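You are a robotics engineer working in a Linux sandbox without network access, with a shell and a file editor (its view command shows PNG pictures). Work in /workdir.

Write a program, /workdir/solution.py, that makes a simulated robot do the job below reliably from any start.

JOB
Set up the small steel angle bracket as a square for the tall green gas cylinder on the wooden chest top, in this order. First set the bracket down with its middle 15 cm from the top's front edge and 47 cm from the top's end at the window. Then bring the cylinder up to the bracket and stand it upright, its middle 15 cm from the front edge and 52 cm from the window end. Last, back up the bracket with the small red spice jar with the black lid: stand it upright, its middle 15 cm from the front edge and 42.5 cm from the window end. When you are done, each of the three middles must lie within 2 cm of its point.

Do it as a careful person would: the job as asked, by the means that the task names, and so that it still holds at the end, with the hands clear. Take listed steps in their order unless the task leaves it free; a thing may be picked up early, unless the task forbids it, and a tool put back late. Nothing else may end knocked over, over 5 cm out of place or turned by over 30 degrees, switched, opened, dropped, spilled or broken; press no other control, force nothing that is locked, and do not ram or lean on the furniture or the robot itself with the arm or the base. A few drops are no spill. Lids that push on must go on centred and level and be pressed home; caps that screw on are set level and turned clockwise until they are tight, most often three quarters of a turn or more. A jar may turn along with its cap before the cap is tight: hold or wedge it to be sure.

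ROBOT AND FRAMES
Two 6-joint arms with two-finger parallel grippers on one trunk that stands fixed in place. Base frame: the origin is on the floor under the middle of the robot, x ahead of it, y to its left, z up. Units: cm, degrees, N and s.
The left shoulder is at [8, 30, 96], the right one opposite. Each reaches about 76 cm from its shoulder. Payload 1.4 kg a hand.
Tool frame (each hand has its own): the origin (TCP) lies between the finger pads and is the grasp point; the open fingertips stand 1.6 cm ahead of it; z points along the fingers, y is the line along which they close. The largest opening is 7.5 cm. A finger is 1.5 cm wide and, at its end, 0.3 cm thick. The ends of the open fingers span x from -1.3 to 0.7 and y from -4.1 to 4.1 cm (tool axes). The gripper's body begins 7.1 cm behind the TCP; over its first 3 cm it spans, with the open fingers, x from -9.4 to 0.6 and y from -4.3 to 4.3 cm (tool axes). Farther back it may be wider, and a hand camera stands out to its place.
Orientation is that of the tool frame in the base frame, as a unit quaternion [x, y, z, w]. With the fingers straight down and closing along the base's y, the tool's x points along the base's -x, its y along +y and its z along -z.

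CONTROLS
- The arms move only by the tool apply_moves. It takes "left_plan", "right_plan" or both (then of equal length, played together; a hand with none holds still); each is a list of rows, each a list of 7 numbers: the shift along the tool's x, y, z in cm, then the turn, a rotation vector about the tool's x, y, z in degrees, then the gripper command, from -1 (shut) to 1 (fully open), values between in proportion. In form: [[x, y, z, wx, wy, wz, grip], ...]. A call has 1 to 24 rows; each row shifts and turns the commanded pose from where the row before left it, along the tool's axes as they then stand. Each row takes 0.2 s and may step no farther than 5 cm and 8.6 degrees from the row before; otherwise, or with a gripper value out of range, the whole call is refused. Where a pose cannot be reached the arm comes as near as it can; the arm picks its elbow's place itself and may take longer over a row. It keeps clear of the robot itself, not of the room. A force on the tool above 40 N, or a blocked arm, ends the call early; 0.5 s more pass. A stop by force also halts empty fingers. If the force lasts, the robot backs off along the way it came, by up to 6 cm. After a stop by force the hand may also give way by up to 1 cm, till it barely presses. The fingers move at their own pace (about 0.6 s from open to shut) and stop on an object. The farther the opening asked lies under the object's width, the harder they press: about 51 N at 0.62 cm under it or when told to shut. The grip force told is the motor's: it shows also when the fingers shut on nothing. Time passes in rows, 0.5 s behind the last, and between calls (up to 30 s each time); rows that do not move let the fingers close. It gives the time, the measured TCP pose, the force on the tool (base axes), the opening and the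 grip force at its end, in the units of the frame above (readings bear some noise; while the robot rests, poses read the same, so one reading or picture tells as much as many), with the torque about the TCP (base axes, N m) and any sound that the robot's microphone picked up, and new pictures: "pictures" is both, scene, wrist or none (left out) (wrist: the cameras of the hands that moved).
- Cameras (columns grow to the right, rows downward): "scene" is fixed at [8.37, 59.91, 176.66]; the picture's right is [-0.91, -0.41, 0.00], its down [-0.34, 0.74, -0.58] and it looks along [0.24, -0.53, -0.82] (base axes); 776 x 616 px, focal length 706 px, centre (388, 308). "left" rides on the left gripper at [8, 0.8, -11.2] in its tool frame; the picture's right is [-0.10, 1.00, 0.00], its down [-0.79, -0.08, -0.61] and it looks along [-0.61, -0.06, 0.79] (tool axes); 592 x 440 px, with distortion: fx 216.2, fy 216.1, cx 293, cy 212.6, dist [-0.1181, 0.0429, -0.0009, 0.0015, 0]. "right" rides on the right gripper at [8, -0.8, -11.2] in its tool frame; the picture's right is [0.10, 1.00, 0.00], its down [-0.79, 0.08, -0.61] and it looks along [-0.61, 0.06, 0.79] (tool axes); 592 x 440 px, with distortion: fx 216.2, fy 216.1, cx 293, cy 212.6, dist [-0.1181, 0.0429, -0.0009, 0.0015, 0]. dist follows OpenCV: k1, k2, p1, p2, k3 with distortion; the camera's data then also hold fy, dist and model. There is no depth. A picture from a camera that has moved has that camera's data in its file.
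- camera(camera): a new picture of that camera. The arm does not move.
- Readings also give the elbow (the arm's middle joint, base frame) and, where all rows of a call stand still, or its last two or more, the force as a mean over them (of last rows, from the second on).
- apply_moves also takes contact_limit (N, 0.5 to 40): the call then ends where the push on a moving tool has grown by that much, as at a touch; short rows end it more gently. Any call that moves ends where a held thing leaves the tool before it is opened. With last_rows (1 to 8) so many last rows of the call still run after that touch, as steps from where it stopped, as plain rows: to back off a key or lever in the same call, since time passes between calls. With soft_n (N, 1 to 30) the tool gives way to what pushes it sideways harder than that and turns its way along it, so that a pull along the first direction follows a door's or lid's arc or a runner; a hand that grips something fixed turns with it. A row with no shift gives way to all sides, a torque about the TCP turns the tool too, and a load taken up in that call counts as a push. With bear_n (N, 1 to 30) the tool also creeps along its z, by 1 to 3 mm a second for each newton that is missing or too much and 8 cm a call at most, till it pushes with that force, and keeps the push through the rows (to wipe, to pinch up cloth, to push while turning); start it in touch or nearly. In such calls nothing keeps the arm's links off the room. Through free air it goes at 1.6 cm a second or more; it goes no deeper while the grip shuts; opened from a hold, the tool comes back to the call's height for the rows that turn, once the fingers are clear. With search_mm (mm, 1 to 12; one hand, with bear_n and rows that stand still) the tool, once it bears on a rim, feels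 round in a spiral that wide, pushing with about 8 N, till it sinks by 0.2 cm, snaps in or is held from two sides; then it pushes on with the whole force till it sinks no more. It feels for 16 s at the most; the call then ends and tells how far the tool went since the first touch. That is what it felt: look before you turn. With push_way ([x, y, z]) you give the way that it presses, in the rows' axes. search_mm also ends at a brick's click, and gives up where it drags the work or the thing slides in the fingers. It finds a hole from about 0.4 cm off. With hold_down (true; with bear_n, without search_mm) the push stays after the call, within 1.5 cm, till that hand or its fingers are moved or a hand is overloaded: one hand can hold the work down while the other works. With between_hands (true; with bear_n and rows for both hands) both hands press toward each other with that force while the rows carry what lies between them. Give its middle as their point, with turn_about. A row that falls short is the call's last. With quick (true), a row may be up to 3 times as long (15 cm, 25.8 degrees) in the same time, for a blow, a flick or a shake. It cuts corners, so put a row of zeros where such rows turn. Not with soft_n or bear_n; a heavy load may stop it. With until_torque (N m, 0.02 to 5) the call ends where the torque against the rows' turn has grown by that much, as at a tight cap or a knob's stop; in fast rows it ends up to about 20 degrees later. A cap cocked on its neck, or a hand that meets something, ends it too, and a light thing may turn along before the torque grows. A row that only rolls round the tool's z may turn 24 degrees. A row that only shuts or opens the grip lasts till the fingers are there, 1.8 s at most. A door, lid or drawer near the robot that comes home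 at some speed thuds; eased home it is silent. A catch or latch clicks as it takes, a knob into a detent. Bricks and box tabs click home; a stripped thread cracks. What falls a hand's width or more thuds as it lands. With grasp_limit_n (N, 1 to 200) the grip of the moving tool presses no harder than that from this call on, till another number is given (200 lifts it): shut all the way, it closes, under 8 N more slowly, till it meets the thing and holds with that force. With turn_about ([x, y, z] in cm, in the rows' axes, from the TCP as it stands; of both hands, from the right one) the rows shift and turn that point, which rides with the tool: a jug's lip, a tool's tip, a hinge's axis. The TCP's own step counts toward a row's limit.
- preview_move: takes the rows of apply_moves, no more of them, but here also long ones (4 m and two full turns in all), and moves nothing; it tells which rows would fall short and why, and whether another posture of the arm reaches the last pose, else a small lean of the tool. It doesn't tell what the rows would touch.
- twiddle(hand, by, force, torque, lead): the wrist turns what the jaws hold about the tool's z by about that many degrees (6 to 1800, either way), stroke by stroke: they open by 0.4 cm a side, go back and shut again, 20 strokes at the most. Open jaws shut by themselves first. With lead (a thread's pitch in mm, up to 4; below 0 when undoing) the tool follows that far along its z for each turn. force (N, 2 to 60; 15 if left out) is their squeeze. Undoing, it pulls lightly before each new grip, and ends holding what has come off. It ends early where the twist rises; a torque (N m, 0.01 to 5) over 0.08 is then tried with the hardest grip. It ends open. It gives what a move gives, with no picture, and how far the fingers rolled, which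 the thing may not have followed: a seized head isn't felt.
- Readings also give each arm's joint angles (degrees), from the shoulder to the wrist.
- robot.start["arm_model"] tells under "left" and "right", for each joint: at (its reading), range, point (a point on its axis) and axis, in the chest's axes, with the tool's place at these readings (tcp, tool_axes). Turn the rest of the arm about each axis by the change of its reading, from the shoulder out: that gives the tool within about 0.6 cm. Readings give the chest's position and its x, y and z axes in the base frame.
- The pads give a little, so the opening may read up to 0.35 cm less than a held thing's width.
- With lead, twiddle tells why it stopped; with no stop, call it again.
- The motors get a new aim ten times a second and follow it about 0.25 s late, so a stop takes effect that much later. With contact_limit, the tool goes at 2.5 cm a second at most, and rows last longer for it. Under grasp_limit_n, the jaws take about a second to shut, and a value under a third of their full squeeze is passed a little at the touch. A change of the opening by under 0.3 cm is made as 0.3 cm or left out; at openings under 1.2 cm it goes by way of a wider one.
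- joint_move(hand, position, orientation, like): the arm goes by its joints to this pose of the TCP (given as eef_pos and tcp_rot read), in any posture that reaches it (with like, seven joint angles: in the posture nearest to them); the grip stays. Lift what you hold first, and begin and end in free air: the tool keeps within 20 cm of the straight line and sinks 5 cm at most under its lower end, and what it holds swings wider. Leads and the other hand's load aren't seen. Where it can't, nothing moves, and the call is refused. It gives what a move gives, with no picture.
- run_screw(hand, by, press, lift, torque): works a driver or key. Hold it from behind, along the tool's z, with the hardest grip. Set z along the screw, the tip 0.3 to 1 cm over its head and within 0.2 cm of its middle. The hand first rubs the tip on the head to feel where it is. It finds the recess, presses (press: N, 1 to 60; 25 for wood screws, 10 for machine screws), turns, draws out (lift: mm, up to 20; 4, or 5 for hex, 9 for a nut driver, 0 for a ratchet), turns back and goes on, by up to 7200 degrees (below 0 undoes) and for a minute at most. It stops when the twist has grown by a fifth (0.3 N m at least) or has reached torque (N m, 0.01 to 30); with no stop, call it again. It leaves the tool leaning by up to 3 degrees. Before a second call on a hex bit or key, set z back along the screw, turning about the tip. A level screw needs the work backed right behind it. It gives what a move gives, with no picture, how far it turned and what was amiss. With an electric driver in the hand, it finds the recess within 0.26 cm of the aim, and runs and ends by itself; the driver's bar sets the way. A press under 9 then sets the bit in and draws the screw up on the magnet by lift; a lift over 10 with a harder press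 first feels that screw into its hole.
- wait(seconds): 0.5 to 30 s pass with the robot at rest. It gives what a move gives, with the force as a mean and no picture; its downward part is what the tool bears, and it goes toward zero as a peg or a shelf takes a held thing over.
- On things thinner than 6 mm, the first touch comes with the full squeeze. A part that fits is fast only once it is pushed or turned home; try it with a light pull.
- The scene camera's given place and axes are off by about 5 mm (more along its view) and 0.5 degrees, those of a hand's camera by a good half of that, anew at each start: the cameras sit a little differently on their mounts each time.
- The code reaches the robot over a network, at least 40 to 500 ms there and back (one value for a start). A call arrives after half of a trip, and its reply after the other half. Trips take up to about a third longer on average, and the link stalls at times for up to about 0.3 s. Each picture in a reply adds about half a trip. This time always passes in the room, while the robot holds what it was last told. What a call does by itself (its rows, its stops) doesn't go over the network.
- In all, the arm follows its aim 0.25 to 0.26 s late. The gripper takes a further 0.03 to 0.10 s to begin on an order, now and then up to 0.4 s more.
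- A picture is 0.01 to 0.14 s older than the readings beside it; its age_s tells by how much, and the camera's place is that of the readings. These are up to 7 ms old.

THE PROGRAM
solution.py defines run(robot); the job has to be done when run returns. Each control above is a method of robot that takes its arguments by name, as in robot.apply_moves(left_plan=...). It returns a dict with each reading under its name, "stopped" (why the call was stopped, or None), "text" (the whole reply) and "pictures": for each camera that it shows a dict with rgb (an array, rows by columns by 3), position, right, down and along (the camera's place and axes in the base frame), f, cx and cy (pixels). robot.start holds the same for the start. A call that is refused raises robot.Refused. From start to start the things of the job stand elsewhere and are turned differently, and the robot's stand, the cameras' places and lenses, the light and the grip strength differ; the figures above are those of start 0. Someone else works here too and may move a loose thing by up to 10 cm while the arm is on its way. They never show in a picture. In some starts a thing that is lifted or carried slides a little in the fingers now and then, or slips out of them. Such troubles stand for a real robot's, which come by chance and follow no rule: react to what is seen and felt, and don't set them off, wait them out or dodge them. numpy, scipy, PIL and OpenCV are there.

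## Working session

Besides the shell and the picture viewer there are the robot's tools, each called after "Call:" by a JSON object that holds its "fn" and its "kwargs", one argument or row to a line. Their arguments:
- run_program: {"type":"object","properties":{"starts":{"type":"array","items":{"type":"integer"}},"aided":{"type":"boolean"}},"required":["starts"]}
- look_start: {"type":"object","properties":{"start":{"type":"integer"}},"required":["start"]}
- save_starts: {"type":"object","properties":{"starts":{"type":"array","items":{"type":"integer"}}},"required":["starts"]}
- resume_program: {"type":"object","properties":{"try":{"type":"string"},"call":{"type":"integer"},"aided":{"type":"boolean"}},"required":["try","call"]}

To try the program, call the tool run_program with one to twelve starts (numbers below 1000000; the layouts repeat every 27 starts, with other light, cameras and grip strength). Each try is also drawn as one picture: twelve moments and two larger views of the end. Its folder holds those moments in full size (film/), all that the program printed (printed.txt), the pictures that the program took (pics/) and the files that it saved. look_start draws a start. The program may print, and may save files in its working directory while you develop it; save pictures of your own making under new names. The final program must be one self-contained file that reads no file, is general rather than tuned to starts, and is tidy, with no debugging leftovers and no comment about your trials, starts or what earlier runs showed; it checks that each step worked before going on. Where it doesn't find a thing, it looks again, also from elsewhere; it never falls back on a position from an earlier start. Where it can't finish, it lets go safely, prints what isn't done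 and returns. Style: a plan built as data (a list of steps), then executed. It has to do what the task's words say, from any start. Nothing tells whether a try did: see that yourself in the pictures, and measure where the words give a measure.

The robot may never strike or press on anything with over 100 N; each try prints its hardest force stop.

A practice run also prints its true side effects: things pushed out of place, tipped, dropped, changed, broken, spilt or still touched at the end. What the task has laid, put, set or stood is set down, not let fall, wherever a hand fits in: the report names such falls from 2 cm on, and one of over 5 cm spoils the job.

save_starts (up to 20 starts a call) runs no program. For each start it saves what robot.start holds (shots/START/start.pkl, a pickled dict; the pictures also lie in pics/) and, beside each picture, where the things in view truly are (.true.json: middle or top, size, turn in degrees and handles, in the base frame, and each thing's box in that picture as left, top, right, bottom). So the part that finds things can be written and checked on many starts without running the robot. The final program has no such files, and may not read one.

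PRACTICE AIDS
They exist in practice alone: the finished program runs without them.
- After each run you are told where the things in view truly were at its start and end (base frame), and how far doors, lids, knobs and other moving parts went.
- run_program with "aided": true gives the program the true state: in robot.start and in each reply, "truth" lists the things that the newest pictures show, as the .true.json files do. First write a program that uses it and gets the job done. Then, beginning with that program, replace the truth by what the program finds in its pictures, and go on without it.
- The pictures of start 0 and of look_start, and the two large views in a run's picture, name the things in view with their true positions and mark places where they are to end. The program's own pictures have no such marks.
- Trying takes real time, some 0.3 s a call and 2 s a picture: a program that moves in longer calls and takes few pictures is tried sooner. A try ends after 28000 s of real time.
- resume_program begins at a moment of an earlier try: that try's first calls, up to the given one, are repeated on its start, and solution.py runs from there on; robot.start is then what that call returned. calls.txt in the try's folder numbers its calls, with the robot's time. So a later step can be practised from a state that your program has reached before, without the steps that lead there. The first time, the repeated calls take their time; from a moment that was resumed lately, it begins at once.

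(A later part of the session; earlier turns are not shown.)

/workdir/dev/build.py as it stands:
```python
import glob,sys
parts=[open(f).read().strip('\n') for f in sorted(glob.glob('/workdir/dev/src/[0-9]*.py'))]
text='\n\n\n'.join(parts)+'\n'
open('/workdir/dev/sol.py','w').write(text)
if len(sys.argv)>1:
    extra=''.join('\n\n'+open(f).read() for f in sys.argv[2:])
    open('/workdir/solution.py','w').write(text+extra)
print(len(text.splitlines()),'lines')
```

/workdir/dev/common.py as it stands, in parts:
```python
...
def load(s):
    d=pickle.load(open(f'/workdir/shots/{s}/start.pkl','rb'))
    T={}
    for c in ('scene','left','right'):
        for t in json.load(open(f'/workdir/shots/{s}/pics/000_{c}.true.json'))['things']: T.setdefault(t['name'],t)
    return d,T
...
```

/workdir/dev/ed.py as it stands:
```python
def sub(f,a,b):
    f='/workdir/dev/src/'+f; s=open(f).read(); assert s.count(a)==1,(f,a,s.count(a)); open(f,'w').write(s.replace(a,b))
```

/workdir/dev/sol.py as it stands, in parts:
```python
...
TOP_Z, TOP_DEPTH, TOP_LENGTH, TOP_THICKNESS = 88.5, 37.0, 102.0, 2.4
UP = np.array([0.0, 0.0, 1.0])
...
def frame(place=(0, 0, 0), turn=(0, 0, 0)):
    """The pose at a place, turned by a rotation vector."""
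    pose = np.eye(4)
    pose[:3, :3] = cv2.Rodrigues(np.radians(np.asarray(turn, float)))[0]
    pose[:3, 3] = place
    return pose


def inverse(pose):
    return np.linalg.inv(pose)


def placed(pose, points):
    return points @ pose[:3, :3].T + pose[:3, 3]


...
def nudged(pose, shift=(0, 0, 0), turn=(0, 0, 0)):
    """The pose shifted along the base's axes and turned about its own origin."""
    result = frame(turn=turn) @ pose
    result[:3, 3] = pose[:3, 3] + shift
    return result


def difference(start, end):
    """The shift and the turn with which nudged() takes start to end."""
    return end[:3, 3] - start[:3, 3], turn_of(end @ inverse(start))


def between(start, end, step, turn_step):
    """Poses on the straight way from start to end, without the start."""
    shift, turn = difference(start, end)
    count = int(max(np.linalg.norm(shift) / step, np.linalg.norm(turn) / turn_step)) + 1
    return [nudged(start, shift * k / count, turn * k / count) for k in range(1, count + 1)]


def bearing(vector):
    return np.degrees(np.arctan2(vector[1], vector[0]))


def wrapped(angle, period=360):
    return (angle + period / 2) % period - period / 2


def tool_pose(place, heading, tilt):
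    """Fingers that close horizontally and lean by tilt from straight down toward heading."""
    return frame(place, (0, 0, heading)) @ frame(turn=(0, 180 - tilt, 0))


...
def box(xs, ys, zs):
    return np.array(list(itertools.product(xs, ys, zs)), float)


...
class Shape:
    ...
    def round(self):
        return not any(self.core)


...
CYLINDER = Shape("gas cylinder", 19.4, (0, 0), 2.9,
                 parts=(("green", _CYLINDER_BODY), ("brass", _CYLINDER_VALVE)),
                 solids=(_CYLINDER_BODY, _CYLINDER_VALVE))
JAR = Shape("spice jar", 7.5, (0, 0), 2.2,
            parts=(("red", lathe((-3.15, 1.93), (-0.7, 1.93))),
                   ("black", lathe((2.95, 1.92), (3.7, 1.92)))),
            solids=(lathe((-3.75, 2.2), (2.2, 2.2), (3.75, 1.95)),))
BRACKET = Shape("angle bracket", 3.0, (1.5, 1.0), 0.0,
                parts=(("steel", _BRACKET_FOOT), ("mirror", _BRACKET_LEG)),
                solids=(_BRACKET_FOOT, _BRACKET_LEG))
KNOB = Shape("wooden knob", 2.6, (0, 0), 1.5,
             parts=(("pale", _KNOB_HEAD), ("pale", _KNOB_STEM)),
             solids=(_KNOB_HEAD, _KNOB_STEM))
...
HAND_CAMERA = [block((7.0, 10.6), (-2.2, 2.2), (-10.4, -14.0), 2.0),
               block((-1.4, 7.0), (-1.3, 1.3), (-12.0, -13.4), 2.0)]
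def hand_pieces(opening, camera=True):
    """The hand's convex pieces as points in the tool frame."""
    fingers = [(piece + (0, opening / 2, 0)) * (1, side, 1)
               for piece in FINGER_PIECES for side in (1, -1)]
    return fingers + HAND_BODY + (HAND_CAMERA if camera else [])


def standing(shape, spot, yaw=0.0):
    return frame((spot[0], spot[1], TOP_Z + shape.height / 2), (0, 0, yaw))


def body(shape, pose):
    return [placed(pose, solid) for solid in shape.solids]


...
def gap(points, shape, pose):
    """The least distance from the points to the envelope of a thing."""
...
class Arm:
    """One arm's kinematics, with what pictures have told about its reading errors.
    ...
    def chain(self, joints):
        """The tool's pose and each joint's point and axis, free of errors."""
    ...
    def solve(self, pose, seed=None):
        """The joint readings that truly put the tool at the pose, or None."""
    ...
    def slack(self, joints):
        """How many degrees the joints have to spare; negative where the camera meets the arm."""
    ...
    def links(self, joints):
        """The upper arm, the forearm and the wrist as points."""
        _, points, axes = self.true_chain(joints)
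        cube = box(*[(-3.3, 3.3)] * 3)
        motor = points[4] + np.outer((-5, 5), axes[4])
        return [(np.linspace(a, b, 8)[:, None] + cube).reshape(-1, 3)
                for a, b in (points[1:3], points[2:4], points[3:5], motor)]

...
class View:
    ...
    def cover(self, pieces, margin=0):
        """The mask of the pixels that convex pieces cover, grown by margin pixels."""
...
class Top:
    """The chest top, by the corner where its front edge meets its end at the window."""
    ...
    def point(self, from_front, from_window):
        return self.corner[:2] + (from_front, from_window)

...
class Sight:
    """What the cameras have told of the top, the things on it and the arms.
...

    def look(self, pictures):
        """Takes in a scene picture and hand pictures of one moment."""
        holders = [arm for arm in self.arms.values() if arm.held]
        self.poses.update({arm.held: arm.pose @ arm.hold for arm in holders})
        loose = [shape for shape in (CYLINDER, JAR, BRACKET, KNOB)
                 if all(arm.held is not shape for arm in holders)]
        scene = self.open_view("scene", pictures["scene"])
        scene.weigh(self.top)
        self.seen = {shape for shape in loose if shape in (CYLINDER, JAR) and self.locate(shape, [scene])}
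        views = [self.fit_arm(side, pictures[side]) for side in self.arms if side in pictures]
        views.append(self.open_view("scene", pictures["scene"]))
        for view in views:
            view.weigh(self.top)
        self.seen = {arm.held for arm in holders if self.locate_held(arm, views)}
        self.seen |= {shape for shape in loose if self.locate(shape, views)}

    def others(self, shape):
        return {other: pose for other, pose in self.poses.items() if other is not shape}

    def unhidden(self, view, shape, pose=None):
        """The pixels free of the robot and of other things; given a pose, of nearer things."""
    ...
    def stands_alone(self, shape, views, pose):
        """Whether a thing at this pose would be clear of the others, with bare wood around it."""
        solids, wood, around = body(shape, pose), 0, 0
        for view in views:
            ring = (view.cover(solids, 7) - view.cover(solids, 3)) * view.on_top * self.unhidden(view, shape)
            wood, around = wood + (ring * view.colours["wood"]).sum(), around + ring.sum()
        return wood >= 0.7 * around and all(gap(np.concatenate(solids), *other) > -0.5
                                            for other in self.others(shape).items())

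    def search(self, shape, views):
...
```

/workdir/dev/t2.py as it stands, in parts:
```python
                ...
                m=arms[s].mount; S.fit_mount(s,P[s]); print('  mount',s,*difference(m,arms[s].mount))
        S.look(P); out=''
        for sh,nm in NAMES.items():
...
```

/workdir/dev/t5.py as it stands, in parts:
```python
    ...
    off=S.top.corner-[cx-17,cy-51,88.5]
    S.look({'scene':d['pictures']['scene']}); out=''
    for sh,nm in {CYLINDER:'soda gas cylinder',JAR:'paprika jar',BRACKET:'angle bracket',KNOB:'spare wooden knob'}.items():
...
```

```bash
cd /workdir/dev; python - <<'EOF'
from ed import sub
sub('4_sight.py','''        solids, wood, around = body(shape, pose), 0, 0
        for view in views:
            ring = (view.cover(solids, 7) - view.cover(solids, 3)) * view.on_top * self.unhidden(view, shape)
            wood, around = wood + (ring * view.colours["wood"]).sum(), around + ring.sum()
        return wood >= 0.7 * around and all(gap(np.concatenate(solids), *other) > -0.5
                                            for other in self.others(shape).items())
''','''        def wood_around(view):
            ring = (view.cover(solids, 7) - view.cover(solids, 3)) * view.on_top
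            return (ring * view.free * view.colours["wood"]).sum() / (ring.sum() + 1)

        solids = body(shape, pose)
        return (all(gap(np.concatenate(solids), *other) > -0.5 for other in self.others(shape).items())
                and (shape in (CYLINDER, JAR) or max(map(wood_around, views)) > 0.7))
''')
sub('4_sight.py','''"""Whether a thing at this pose would be clear of the others, with bare wood around it."""''','''"""Whether a thing here is clear of the others; a small one needs bare wood around it."""''')
sub('4_sight.py','''    def look(self, pictures):
        """Takes in a scene picture and hand pictures of one moment."""''','''    def look(self, pictures, shapes):
        """Looks for these things in a scene picture and hand pictures of one moment."""''')
sub('4_sight.py','''        loose = [shape for shape in (CYLINDER, JAR, BRACKET, KNOB)
                 if all(arm.held is not shape for arm in holders)]''','''        loose = [shape for shape in shapes if all(arm.held is not shape for arm in holders)]''')
EOF
sed -i 's/S.look(P)/S.look(P,(CYLINDER,JAR,BRACKET,KNOB))/' t2.py; sed -i "s/S.look({'scene':d\['pictures'\]\['scene'\]})/S.look({'scene':d['pictures']['scene']},(CYLINDER,JAR,BRACKET,KNOB))/" t5.py
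cat > src/5_plan.py <<'EOF'
# ---------------------------------------------------------------- planning

@dataclass(frozen=True)
class Handling:
    """How a thing is taken."""
    spot: tuple       # the point of the thing that comes between the pads
    pad: tuple        # where that point lies in the tool frame
    tilts: tuple      # leans of the fingers, the best first
    grips: tuple      # (heading from the thing's x or None for any, width, opening), the best first


HANDLING = {
    CYLINDER: Handling((0, 0, 2.6), (-0.4, 0, -0.4), (60, 70, 50), ((None, 5.7, 7.5),)),
    JAR: Handling((0, 0, 1.3), (-0.3, 0, -0.3), (50, 40, 60, 30), ((None, 4.4, 7.0), (None, 4.4, 6.0))),
    BRACKET: Handling((-1.4, 0, 0.5), (-0.25, 0, 0.6), (35, 25, 45, 15),
                      ((90, 0.2, 2.6), (-90, 0.2, 2.6), (0, 2.0, 4.2), (180, 2.0, 4.2))),
}
SWINGS = (0, -15, 15, -30, 30, -45, 45, -60, 60)
STAND_OFF = 9.0
CARRY_HEIGHT = 1.5
FREE_DETOURS = box((0, -6, -12), (0, -8, 8), (0, 6, 12))
LEVEL_DETOURS = box((0, -3, 3, -6, 6, 10), (0, -4, 4), (0,))


def backed(pose, distance):
    return pose @ frame((0, 0, -distance))


def raised(pose, height):
    return nudged(pose, height * UP)


@dataclass(frozen=True)
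class Grasp:
    """A way to take a thing: the hand, where the thing is to sit in it, and the opening."""
    side: str
    hold: np.ndarray
    width: float
    opening: float

    def tool(self, thing_pose):
        return thing_pose @ inverse(self.hold)


class Planner:
    """Finds grasps and ways that the arms can reach and that touch nothing."""

    def __init__(self, sight):
        self.sight = sight

    def gaps(self, points, ignored):
        """How far the points keep from the top, the wall behind it and each thing."""
        front = self.sight.top.corner[0]
        beside = np.maximum(front - points[:, 0], 0)
        over = points[:, 2] - TOP_Z
        return [np.where(beside > 0, np.hypot(beside, np.maximum(over, 0)), over).min(),
                front + TOP_DEPTH - points[:, 0].max(),
                *(gap(points, *other) for other in self.sight.others(ignored).items())]

    def room(self, arm, poses, opening, ignored=None, hold=None, seed=None):
        """The gaps at each tool pose, or None where the arm cannot follow.

        With a hold, the ignored thing rides in the hand and has to stay over the top.
        """
        hand, joints, rows = np.concatenate(hand_pieces(opening)), seed, []
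        for pose in poses:
            joints = arm.solve(pose, joints)
            if joints is None or arm.slack(joints) < 4:
                return None
            row = self.gaps(np.concatenate([placed(pose, hand), *arm.links(joints)]), ignored)
            if hold is not None:
                cargo = np.concatenate(body(ignored, pose @ hold))
                row += [cargo[:, 0].min() - self.sight.top.corner[0], *self.gaps(cargo, ignored)[1:]]
            rows.append(row)
        return np.array(rows)

    def route(self, arm, start, end, opening, cargo=None, hold=None, margin=1.5):
        """Waypoints to the end that keep the margin, or as much of it as both ends leave."""
        ends = self.room(arm, [start, end], opening, cargo, hold, arm.joints)
        if ends is None:
            ends = self.room(arm, [end], opening, cargo, hold, arm.joints)
        if ends is None:
            return None
        least = np.minimum(margin, ends.min(0) - 0.2)
        middle = nudged(start, *(part / 2 for part in difference(start, end)))
        shifts = sorted(LEVEL_DETOURS if cargo else FREE_DETOURS, key=np.linalg.norm)[1:]
        ways = [[end]] + [[nudged(pose, shift) for pose in vias] + [end]
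                          for shift in shifts for vias in ([middle], [end], [start], [start, end])]
        for way in ways:
            poses = [pose for leg in zip([start] + way, way) for pose in between(*leg, 1.5, 8)]
            room = self.room(arm, poses, opening, cargo, hold, arm.joints)
            if room is not None and (room >= least).all():
                return way
        return None

    def offers(self, shape):
        """All ways to take a thing where it stands, the most natural first."""
        handling, pose, rated = HANDLING[shape], self.sight.poses[shape], []
        for side, arm in self.sight.arms.items():
            reach = pose[:3, 3] - arm.points[0]
            for rank, (turn, width, opening) in enumerate(handling.grips):
                swings = SWINGS if turn is None else [wrapped(bearing(pose[:3, 0]) + turn - bearing(reach))]
                for swing, (tilt_rank, tilt) in itertools.product(swings, enumerate(handling.tilts)):
                    tool = tool_pose(placed(pose, np.array(handling.spot)), bearing(reach) + swing, tilt)
                    hold = frame(handling.pad) @ inverse(tool) @ pose
                    cost = abs(swing) / 20 + tilt_rank + rank / 2 + abs(reach[1]) / 5
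                    if abs(swing) < 80:
                        rated.append((cost, Grasp(side, hold, width, opening)))
        return [grasp for _, grasp in sorted(rated, key=lambda offer: offer[0])]

    def entry(self, arm, shape, tool, opening):
        """The least gap to the other things as the hand comes to a pose or leaves it."""
        poses = [backed(tool, distance) for distance in np.linspace(0, STAND_OFF, 5)]
        room = self.room(arm, poses, opening, shape)
        return -np.inf if room is None else room[:, 1:].min()

    def rest_pose(self, shape, spot, yaw):
        """A thing standing at the spot, or a little beside it where a neighbour is very near."""
        def room(pose):
            points = np.concatenate(body(shape, pose))
            return min([0.9, *(gap(points, *other) for other in self.sight.others(shape).items())])

        shifts = sorted(box((0,), np.arange(-0.8, 0.81, 0.1), (0,)), key=np.linalg.norm)
        best = max((nudged(standing(shape, spot, yaw), shift) for shift in shifts), key=room)
        return best if room(best) > 0.2 else None

    def landing(self, shape, grasp, spot, margin):
        """The pose in which a thing that is held like this can be set down at the spot."""
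        arm = self.sight.arms[grasp.side]
        natural = bearing(spot - arm.points[0, :2]) if shape.round else 0
        closing = grasp.tool(standing(shape, spot))[:3, 1]
        for swing in SWINGS:
            pose = self.rest_pose(shape, spot, natural + swing + 90 - bearing(closing))
            if pose is not None and self.entry(arm, shape, grasp.tool(pose), grasp.width + 1.8) >= margin:
                return pose
        return None

    def grasp(self, shape, spot):
        """A Grasp with which the thing can be taken and brought to the spot, or None."""
        pose = self.sight.poses[shape]
        for margin, grasp in itertools.product((1.0, 0.3), self.offers(shape)):
            if (self.entry(self.sight.arms[grasp.side], shape, grasp.tool(pose), grasp.opening) >= margin
                    and self.landing(shape, grasp, spot, margin) is not None):
                return grasp
        return None
EOF
python build.py
cat > t6.py <<'EOF'
import sys,time
from common import load
from sol import *
np.set_printoptions(precision=1,suppress=True,linewidth=200)
NAMES={CYLINDER:'soda gas cylinder',JAR:'paprika jar',BRACKET:'angle bracket',KNOB:'spare wooden knob'}
def ht(t): return f"h{bearing(t[:3,1])-90:4.0f} t{np.degrees(np.arccos(-t[2,2])):3.0f}"
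for n in range(27):
    d,T=load(n); arms={s:Arm(s,d) for s in ('left','right')}; S=Sight(arms)
    cx,cy,_=T['canning chest top']['top']; S.top=Top((cx-17,cy-51))
    if not all(nm in T for nm in list(NAMES.values())[:3]): print(n,'incomplete'); continue
    for sh,nm in NAMES.items():
        if nm in T: S.poses[sh]=standing(sh,T[nm]['centre'],T[nm]['yaw'])
    P=Planner(S); out=f'{n:2d} {cx} {cy:4}'; t0=time.time()
    for sh,y in ((BRACKET,47),(CYLINDER,52),(JAR,42.5)):
        spot=S.top.point(15,y); g=P.grasp(sh,spot)
        if g is None: out+=' | NONE'; S.poses[sh]=standing(sh,spot); continue
        arm=arms[g.side]; t=g.tool(S.poses[sh]); l=P.landing(sh,g,spot,1.0); m=1.0
        if l is None: l=P.landing(sh,g,spot,0.3); m=.3
        park=tool_pose((20,30 if g.side=='left' else -30,100),0,30); arm.joints=arm.solve(park)
        r1=P.route(arm,park,backed(t,9),g.opening); arm.joints=arm.solve(t)
        r2=P.route(arm,raised(t,1.5),raised(g.tool(l),1.5),g.width,sh,g.hold)
        e=P.entry(arm,sh,t,g.opening); S.poses[sh]=l
        r3=P.route(arm,backed(g.tool(l),9),park,g.opening)
        out+=f" | {g.side[0]} w{g.width} {ht(t)} e{e:4.1f} -> {ht(g.tool(l))} dy{l[1,3]-spot[1]:4.1f} m{m} r{[r and len(r) for r in (r1,r2,r3)]}"
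    print(out,f'{time.time()-t0:.1f}s')
EOF
python t6.py;  python t5.py | tail -40 | awk '{print}' | cut -c1-110
```

```text
865 lines
 0 50.0  0.0 | r w0.2 h   0 t 45 e 1.4 -> h   0 t 45 dy 0.0 m1.0 r[2, 1, None] | l w5.7 h -24 t 60 e13.7 -> h -35 t 60 dy 0.3 m1.0 r[2, 1, None] | r w4.4 h  18 t 50 e 8.1 -> h  57 t 50 dy-0.1 m1.0 r[2, 1, None] 0.3s
 1 55.0  0.0 | r w0.2 h   0 t 45 e 1.8 -> h   0 t 45 dy 0.0 m1.0 r[2, 1, None] | l w5.7 h -22 t 60 e11.6 -> h -32 t 60 dy 0.3 m1.0 r[2, 1, None] | r w4.4 h  13 t 50 e 9.8 -> h  55 t 50 dy-0.1 m1.0 r[2, 1, None] 0.3s
 2 50.0  5.0 | r w2.0 h -10 t 35 e 1.7 -> h   0 t 35 dy-0.0 m1.0 r[2, 1, None] | l w5.7 h  -8 t 60 e10.0 -> h -30 t 60 dy 0.0 m1.0 r[2, 1, None] | r w4.4 h  21 t 50 e11.5 -> h  62 t 50 dy 0.0 m1.0 r[2, 1, None] 0.3s
 3 55.0  0.0 | r w2.0 h  13 t 35 e 2.1 -> h  -0 t 35 dy 0.0 m1.0 r[2, 1, None] | l w5.7 h -20 t 60 e12.5 -> h -32 t 60 dy-0.0 m1.0 r[2, 1, None] | r w4.4 h  10 t 50 e13.6 -> h  55 t 50 dy 0.0 m1.0 r[2, 1, None] 0.3s
 4 55.0  0.0 | r w0.2 h   9 t 45 e 1.5 -> h   0 t 45 dy 0.0 m1.0 r[2, 1, None] | l w5.7 h -12 t 60 e 9.5 -> h -32 t 60 dy 0.3 m1.0 r[2, 1, None] | r w4.4 h  18 t 50 e 6.5 -> h  55 t 50 dy-0.1 m1.0 r[2, 1, None] 0.3s
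 5 60.0 -5.0 | r w2.0 h  32 t 35 e 2.2 -> h   0 t 35 dy 0.0 m1.0 r[2, 1, None] | l w5.7 h -22 t 60 e11.3 -> h -33 t 60 dy 0.0 m1.0 r[2, 1, None] | r w4.4 h   8 t 50 e 9.3 -> h  63 t 50 dy 0.0 m1.0 r[2, 1, None] 0.3s
 6 50.0 -5.0 | r w0.2 h -16 t 45 e 1.5 -> h   0 t 45 dy 0.0 m1.0 r[2, 1, None] | l w5.7 h -27 t 60 e 7.7 -> h -39 t 60 dy 0.3 m1.0 r[2, 1, None] | r w4.4 h   9 t 50 e 9.4 -> h  51 t 50 dy-0.1 m1.0 r[2, 1, None] 0.3s
 7 50.0 -5.0 | r w2.0 h  40 t 35 e 3.6 -> h   0 t 35 dy 0.0 m1.0 r[2, 1, None] | l w5.7 h -18 t 60 e 8.5 -> h -39 t 60 dy 0.0 m1.0 r[2, 1, None] | r w4.4 h   5 t 50 e12.4 -> h  66 t 50 dy 0.0 m1.0 r[2, 1, None] 0.3s
 8 55.0  0.0 | r w2.0 h -15 t 35 e 1.2 -> h   0 t 35 dy 0.0 m1.0 r[2, 1, None] | l w5.7 h -18 t 60 e 8.9 -> h -32 t 60 dy-0.0 m1.0 r[2, 1, None] | r w4.4 h  13 t 50 e10.8 -> h  55 t 50 dy 0.0 m1.0 r[2, 1, None] 0.3s
 9 50.0  5.0 | r w0.2 h   3 t 35 e 2.2 -> h  -0 t 35 dy-0.0 m1.0 r[2, 1, None] | l w5.7 h -12 t 60 e10.4 -> h -30 t 60 dy 0.3 m1.0 r[2, 1, None] | r w4.4 h  25 t 50 e 8.7 -> h  62 t 50 dy-0.1 m1.0 r[2, 1, None] 0.3s
10 50.0 -5.0 | r w0.2 h  -7 t 35 e 3.0 -> h   0 t 35 dy 0.0 m1.0 r[2, 1, None] | l w5.7 h -23 t 60 e 9.0 -> h -39 t 60 dy 0.3 m1.0 r[2, 1, None] | r w4.4 h   5 t 50 e12.1 -> h  51 t 50 dy-0.1 m1.0 r[2, 1, None] 0.3s
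11 50.0  5.0 | r w2.0 h -12 t 35 e 2.3 -> h   0 t 35 dy-0.0 m1.0 r[2, 1, None] | l w5.7 h  -5 t 60 e 9.2 -> h -30 t 60 dy 0.0 m1.0 r[2, 1, None] | r w4.4 h  21 t 50 e12.3 -> h  62 t 50 dy 0.0 m1.0 r[2, 1, None] 0.3s
12 55.0  0.0 | r w2.0 h   0 t 35 e 2.6 -> h   0 t 35 dy 0.0 m1.0 r[2, 1, None] | l w5.7 h -11 t 60 e 8.7 -> h -32 t 60 dy-0.0 m1.0 r[2, 1, None] | r w4.4 h  10 t 50 e14.1 -> h  55 t 50 dy 0.0 m1.0 r[2, 1, None] 0.3s
13 55.0 -5.0 | r w2.0 h  10 t 35 e 1.8 -> h  -0 t 35 dy 0.0 m1.0 r[2, 1, None] | l w5.7 h -19 t 60 e 9.9 -> h -36 t 60 dy 0.0 m1.0 r[2, 1, None] | r w4.4 h   6 t 50 e11.6 -> h  64 t 50 dy 0.0 m1.0 r[2, 1, None] 0.3s
14 50.0  5.0 | r w0.2 h   0 t 35 e 4.2 -> h   0 t 35 dy-0.0 m1.0 r[2, 1, None] | l w5.7 h  -5 t 60 e 9.3 -> h -30 t 60 dy 0.3 m1.0 r[2, 1, None] | r w4.4 h  18 t 50 e13.2 -> h  62 t 50 dy-0.1 m1.0 r[2, 1, None] 0.3s
15 55.0  0.0 | r w2.0 h  -1 t 35 e 4.7 -> h  -0 t 35 dy 0.0 m1.0 r[2, 1, None] | l w5.7 h -15 t 60 e 9.8 -> h -32 t 60 dy-0.0 m1.0 r[2, 1, None] | r w4.4 h   9 t 50 e13.7 -> h  55 t 50 dy 0.0 m1.0 r[2, 1, None] 0.3s
16 50.0  0.0 | r w0.2 h   0 t 35 e 1.2 -> h   0 t 35 dy 0.0 m1.0 r[2, 1, None] | l w5.7 h -15 t 60 e 9.2 -> h -35 t 60 dy 0.3 m1.0 r[2, 1, None] | r w4.4 h  14 t 50 e11.0 -> h  57 t 50 dy-0.1 m1.0 r[2, 1, None] 0.3s
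17 60.0  0.0 | r w0.2 h -25 t 35 e 5.5 -> h   0 t 35 dy 0.0 m1.0 r[2, 1, None] | l w5.7 h -18 t 60 e11.6 -> h -29 t 60 dy 0.3 m1.0 r[2, 1, None] | r w4.4 h   9 t 50 e13.3 -> h  52 t 50 dy-0.1 m1.0 r[2, 1, None] 0.3s
18 50.0 -5.0 | r w0.2 h   0 t 45 e 1.3 -> h   0 t 45 dy 0.0 m1.0 r[2, 1, None] | l w5.7 h -23 t 60 e 9.6 -> h -39 t 60 dy 0.3 m1.0 r[2, 1, None] | r w4.4 h  10 t 50 e 8.9 -> h  51 t 50 dy-0.1 m1.0 r[2, 1, None] 0.3s
19 55.0 -5.0 | r w2.0 h  21 t 35 e 4.5 -> h   0 t 35 dy 0.0 m1.0 r[2, 1, None] | l w5.7 h -16 t 60 e 9.4 -> h -36 t 60 dy 0.0 m1.0 r[2, 1, None] | r w4.4 h   4 t 50 e13.2 -> h  64 t 50 dy 0.0 m1.0 r[2, 1, None] 0.3s
20 55.0  5.0 | r w0.2 h   0 t 35 e 1.4 -> h   0 t 35 dy-0.0 m1.0 r[2, 1, None] | l w5.7 h -15 t 60 e12.5 -> h -27 t 60 dy 0.3 m1.0 r[2, 1, None] | r w4.4 h  21 t 50 e 8.5 -> h  59 t 50 dy-0.1 m1.0 r[2, 1, None] 0.3s
21 55.0  0.0 | r w2.0 h  -3 t 35 e 1.7 -> h   0 t 35 dy 0.0 m1.0 r[2, 1, None] | l w5.7 h -20 t 60 e10.8 -> h -32 t 60 dy-0.0 m1.0 r[2, 1, None] | r w4.4 h  13 t 50 e11.6 -> h  55 t 50 dy 0.0 m1.0 r[2, 1, None] 0.3s
22 55.0  5.0 | l w2.0 h -90 t 35 e 0.5 -> h  -0 t 35 dy-0.0 m1.0 r[2, 1, None] | l w5.7 h -15 t 60 e12.4 -> h -27 t 60 dy 0.0 m1.0 r[2, 1, None] | r w4.4 h  22 t 50 e 9.5 -> h  59 t 50 dy 0.0 m1.0 r[2, 1, None] 1.5s
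23 50.0 -5.0 | r w0.2 h   0 t 35 e 1.3 -> h   0 t 35 dy 0.0 m1.0 r[2, 1, None] | l w5.7 h -24 t 60 e10.0 -> h -39 t 60 dy 0.3 m1.0 r[2, 1, None] | r w4.4 h   8 t 50 e 9.9 -> h  51 t 50 dy-0.1 m1.0 r[2, 1, None] 0.3s
24 60.0 -5.0 | r w0.2 h   0 t 35 e 3.4 -> h   0 t 35 dy 0.0 m1.0 r[2, 1, None] | l w5.7 h -14 t 60 e 7.8 -> h -33 t 60 dy 0.3 m1.0 r[2, 1, None] | r w4.4 h   3 t 50 e12.9 -> h  63 t 50 dy-0.1 m1.0 r[2, 1, None] 0.4s
25 55.0 -5.0 | r w2.0 h  -6 t 35 e 2.2 -> h   0 t 35 dy 0.0 m1.0 r[2, 1, None] | l w5.7 h -21 t 60 e 9.6 -> h -36 t 60 dy 0.0 m1.0 r[2, 1, None] | r w4.4 h   5 t 50 e12.3 -> h  64 t 50 dy 0.0 m1.0 r[2, 1, None] 0.3s
26 55.0  0.0 | l w0.2 h -78 t 35 e 1.9 -> h   0 t 35 dy 0.0 m1.0 r[2, None, None] | l w5.7 h -14 t 60 e10.6 -> h -32 t 60 dy 0.3 m1.0 r[2, 1, None] | r w4.4 h  16 t 50 e 8.3 -> h  55 t 50 dy-0.1 m1.0 r[2, 1, None] 0.4s
0 [-1.  -0.5]  cyli  0.00,-0.07 jar  0.11,-0.34 brac  0.05,-0.30 yaw    1 knob LOST       
1 [-1.5  0.5]  cyli -0.06,-0.10 jar  0.20,-0.51 brac  0.05,-0.18 yaw   -1 knob LOST       
2 [ 0.25 -0.25]  cyli -0.01, 0.15 jar LOST        brac  3.79,-7.55 yaw  -95 knob LOST       
3 [ 0.75 -1.  ]  cyli -0.01, 0.06 jar LOST        brac  3.02,-9.34 yaw   96 knob -0.23,-0.13
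4 [1.25 1.75]  cyli -0.11,-0.15 jar LOST        brac  5.06,-6.17 yaw  -10 knob LOST       
5 [ 0.5  -0.25]  cyli -0.14, 0.03 jar  0.06,-0.35 brac  0.01,-0.06 yaw    2 knob LOST       
6 [0.25 0.  ]  cyli  0.05, 0.15 jar  0.09,-0.29 brac  0.05,-0.17 yaw   -0 knob LOST       
7 [ 1.75 -0.75]  cyli -0.22,-0.04 jar LOST        brac LOST        knob LOST       
8 [0.75 0.75]  cyli -0.00,-0.05 jar -0.03,-0.13 brac -0.05,-0.04 yaw    1 knob LOST       
9 [1. 0.]  cyli LOST        jar  0.08,-0.06 brac -0.10, 0.04 yaw    1 knob LOST       
10 [ 0.75 -1.25]  cyli -0.04, 0.00 jar LOST        brac -0.05,-0.13 yaw   -2 knob LOST       
11 [1. 0.]  cyli -0.13, 0.03 jar  0.03,-0.20 brac  0.04,-0.10 yaw   -2 knob LOST       
12 [-0.75 -1.  ]  cyli  0.01,-0.00 jar  0.07,-0.25 brac  0.04,-0.05 yaw   -1 knob LOST       
13 [-1.75  0.5 ]  cyli -0.02,-0.03 jar  0.05,-0.28 brac  0.15,-0.25 yaw    0 knob LOST       
14 [0.5  1.75]  cyli LOST        jar  0.04,-0.06 brac  0.06,-0.09 yaw   -1 knob LOST       
15 [0.   0.25]  cyli -0.01, 0.08 jar LOST        brac  4.12,-10.38 yaw  120 knob LOST       
16 [0.25 0.25]  cyli -0.07,-0.05 jar  0.06,-0.30 brac  0.01,-0.14 yaw   -2 knob LOST       
17 [0.25 0.  ]  cyli -0.21, 0.10 jar -0.01,-0.06 brac -8.45,17.69 yaw -171 knob LOST       
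18 [-0.25  0.  ]  cyli  0.09, 0.11 jar LOST        brac  0.01,-0.02 yaw   -1 knob -0.04,-0.27
19 [-0.75 -0.75]  cyli -0.01, 0.06 jar -0.02,-0.17 brac  0.05,-0.11 yaw   -2 knob LOST       
20 [0.  0.5]  cyli -0.05,-0.10 jar  0.00,-0.20 brac  0.03,-0.21 yaw   -1 knob  0.10,-0.55
21 [0.25 1.  ]  cyli  0.01,-0.06 jar  0.00,-0.16 brac  0.11,-0.16 yaw   -4 knob LOST       
22 [-0.25 -1.25]  cyli -0.12, 0.08 jar  0.09,-0.29 brac  0.02,-0.26 yaw    3 knob LOST       
23 [-0.75  0.  ]  cyli  0.05,-0.05 jar LOST        brac -0.01,-0.17 yaw    0 knob LOST       
24 [1.5  0.25]  cyli -0.16, 0.02 jar -0.02,-0.28 brac -0.02,-0.12 yaw    2 knob LOST       
25 [0.25 0.25]  cyli  0.01,-0.12 jar  0.12,-0.38 brac  0.03,-0.13 yaw   -0 knob  0.02,-0.41
26 [-1.   -0.75]  cyli  0.03,-0.07 jar  0.11,-0.20 brac  0.04,-0.08 yaw    0 knob LOST       
27 [0.  0.5]  cyli -0.01, 0.02 jar  0.14,-0.21 brac  0.01,-0.02 yaw    2 knob LOST       
28 [-1.25 -0.5 ]  cyli  0.05, 0.07 jar  0.08,-0.06 brac  0.02, 0.05 yaw    1 knob -0.07,-0.02
29 [0.5  0.75]  cyli -0.07,-0.12 jar  0.02,-0.43 brac  0.03,-0.11 yaw   -6 knob LOST       
30 [-1.75  0.  ]  cyli  0.11,-0.24 jar  0.23,-0.61 brac  0.09,-0.33 yaw   -3 knob LOST       
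31 [-0.5  0.5]  cyli -0.01,-0.05 jar  0.08,-0.13 brac  0.00,-0.10 yaw    1 knob LOST       
32 [0.5 0.5]  cyli -0.19, 0.09 jar LOST        brac  7.83,-14.41 yaw -129 knob  0.75,-46.55
33 [1.5 1. ]  cyli -0.06,-0.13 jar LOST        brac  0.03,-0.16 yaw    0 knob LOST       
34 [0.5 0.5]  cyli -0.05, 0.08 jar -0.02,-0.17 brac -0.04,-0.04 yaw    5 knob LOST       
35 [ 0.5  -0.25]  cyli  0.01, 0.00 jar -0.01,-0.15 brac  0.05,-0.04 yaw    0 knob LOST       
36 [-1.   0.5]  cyli  0.06, 0.15 jar  0.24, 0.01 brac  0.00, 0.01 yaw   -4 knob LOST       
37 [-1.  1.]  cyli  0.09, 0.07 jar LOST        brac LOST        knob LOST       
38 [-0.25  1.25]  cyli -0.03, 0.05 jar LOST        brac LOST        knob LOST       
39 [-1.   -0.25]  cyli -0.08,-0.21 jar  0.06,-0.31 brac  0.09,-0.26 yaw   -2 knob LOST       
```

```bash
cd /workdir/dev; cat > t7.py <<'EOF'
from common import load
from sol import *
np.set_printoptions(precision=1,suppress=True,linewidth=200)
NAMES={CYLINDER:'soda gas cylinder',JAR:'paprika jar',BRACKET:'angle bracket',KNOB:'spare wooden knob'}
def ht(t): return f"h{wrapped(bearing(t[:3,1])-90):4.0f} t{np.degrees(np.arccos(-t[2,2])):3.0f}"
for n in (22,26,0):
    d,T=load(n); arms={s:Arm(s,d) for s in ('left','right')}; S=Sight(arms)
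    cx,cy,_=T['canning chest top']['top']; S.top=Top((cx-17,cy-51))
    for sh,nm in NAMES.items():
        if nm in T: S.poses[sh]=standing(sh,T[nm]['centre'],T[nm]['yaw'])
    print(n,[(T[nm]['centre'],T[nm]['yaw']) for nm in list(NAMES.values())[:3]])
    P=Planner(S)
    for g in P.offers(BRACKET):
        t=g.tool(S.poses[BRACKET]); print('  ',g.side,g.width,ht(t),round(P.entry(arms[g.side],BRACKET,t,g.opening),1),end=';')
    print()
arm=arms['right']
for p,h,t in (((20,-30,100),0,30),((22,-30,100),0,30),((21,-30,102),0,25),((22,-32,102),0,28),((22,-32,102),10,28),((20,-34,102),15,28),((21,-30,101),0,25)):
    j=arm.solve(tool_pose(p,h,t)); tool,points,_=arm.chain(j)
    ua=np.r_[np.linspace(points[0], points[1], 3), np.linspace(points[1], points[2], 9)]
    print(p,h,t,j,np.linalg.norm(ua - placed(tool, HAND_CAMERA[0].mean(0)), axis=1).min(),arm.slack(j))
EOF
python t7.py
```

```text
22 [([47.2, 18.6, 98.2], -94.0), ([47.6, -12.9, 92.2], -97.0), ([45.5, -7.0, 90.0], 90.0)]
   right 0.2 h   0 t 35 -0.1;   right 0.2 h   0 t 25 -0.6;   right 2.0 h  90 t 35 -1.4;   right 0.2 h   0 t 45 0.2;   right 2.0 h  90 t 25 -0.7;   right 0.2 h   0 t 15 -0.7;   left 0.2 h   0 t 35 -0.1;   right 2.0 h  90 t 45 -2.0;   left 0.2 h   0 t 25 -inf;   left 2.0 h -90 t 35 0.5;   right 2.0 h  90 t 15 -inf;   left 0.2 h   0 t 45 0.2;   left 2.0 h -90 t 25 -inf;   left 0.2 h   0 t 15 -inf;   left 2.0 h -90 t 45 -0.2;   left 2.0 h -90 t 15 -inf;
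26 [([52.0, 18.8, 98.2], 90.0), ([48.9, -17.5, 92.2], -162.0), ([46.7, -11.9, 90.0], 12.0)]
   right 2.0 h  12 t 35 0.2;   right 2.0 h  12 t 25 -0.1;   right 2.0 h  12 t 45 0.7;   right 0.2 h 102 t 35 -inf;   right 2.0 h  12 t 15 -0.1;   right 0.2 h 102 t 25 -inf;   right 0.2 h 102 t 45 -inf;   left 0.2 h -78 t 35 1.9;   right 0.2 h 102 t 15 -inf;   left 0.2 h -78 t 25 -inf;   left 2.0 h  12 t 35 -inf;   left 0.2 h -78 t 45 2.7;   left 2.0 h  12 t 25 -inf;   left 0.2 h -78 t 15 -inf;   left 2.0 h  12 t 45 -inf;   left 2.0 h  12 t 15 -inf;
0 [([44.1, 12.8, 98.2], -96.0), ([44.7, -17.5, 92.2], -19.0), ([42.0, -10.2, 90.0], 90.0)]
   right 0.2 h   0 t 35 0.9;   right 0.2 h   0 t 25 0.6;   right 0.2 h   0 t 45 1.4;   right 2.0 h  90 t 35 -0.6;   right 0.2 h   0 t 15 0.2;   right 2.0 h  90 t 25 0.3;   right 2.0 h  90 t 45 -1.3;   left 0.2 h   0 t 35 0.9;   right 2.0 h  90 t 15 1.4;   left 2.0 h -90 t 35 -0.9;   left 0.2 h   0 t 25 -inf;   left 2.0 h -90 t 25 -inf;   left 0.2 h   0 t 45 1.4;   left 2.0 h -90 t 45 -2.8;   left 0.2 h   0 t 15 -inf;   left 2.0 h -90 t 15 -inf;
(20, -30, 100) 0 30 [ -0.1 -48.  130.1  67.9  89.9  -0.1] 6.564794281616164 -1.0
(22, -30, 100) 0 30 [ -0.1 -43.5 129.1  64.4  90.   -0. ] 7.221951845255627 23.64470795270536
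(21, -30, 102) 0 25 [ -0.1 -39.1 121.6  72.5  90.   -0. ] 8.336118143177828 15.490327418989864
(22, -32, 102) 0 28 [ -9.4 -39.5 122.5  69.3  85.6  -8.3] 8.820739596661486 18.749974263653
(22, -32, 102) 10 28 [-12.5 -38.6 122.1  70.4  79.7 -20.1] 9.891921647721826 17.617959032924375
(20, -34, 102) 15 28 [-26.2 -39.6 121.8  76.   72.  -37.7] 11.6999375438716 12.029135015159497
(21, -30, 101) 0 25 [ -0.1 -39.9 124.3  70.7  90.   -0. ] 7.831773599570911 17.345481252763065
```

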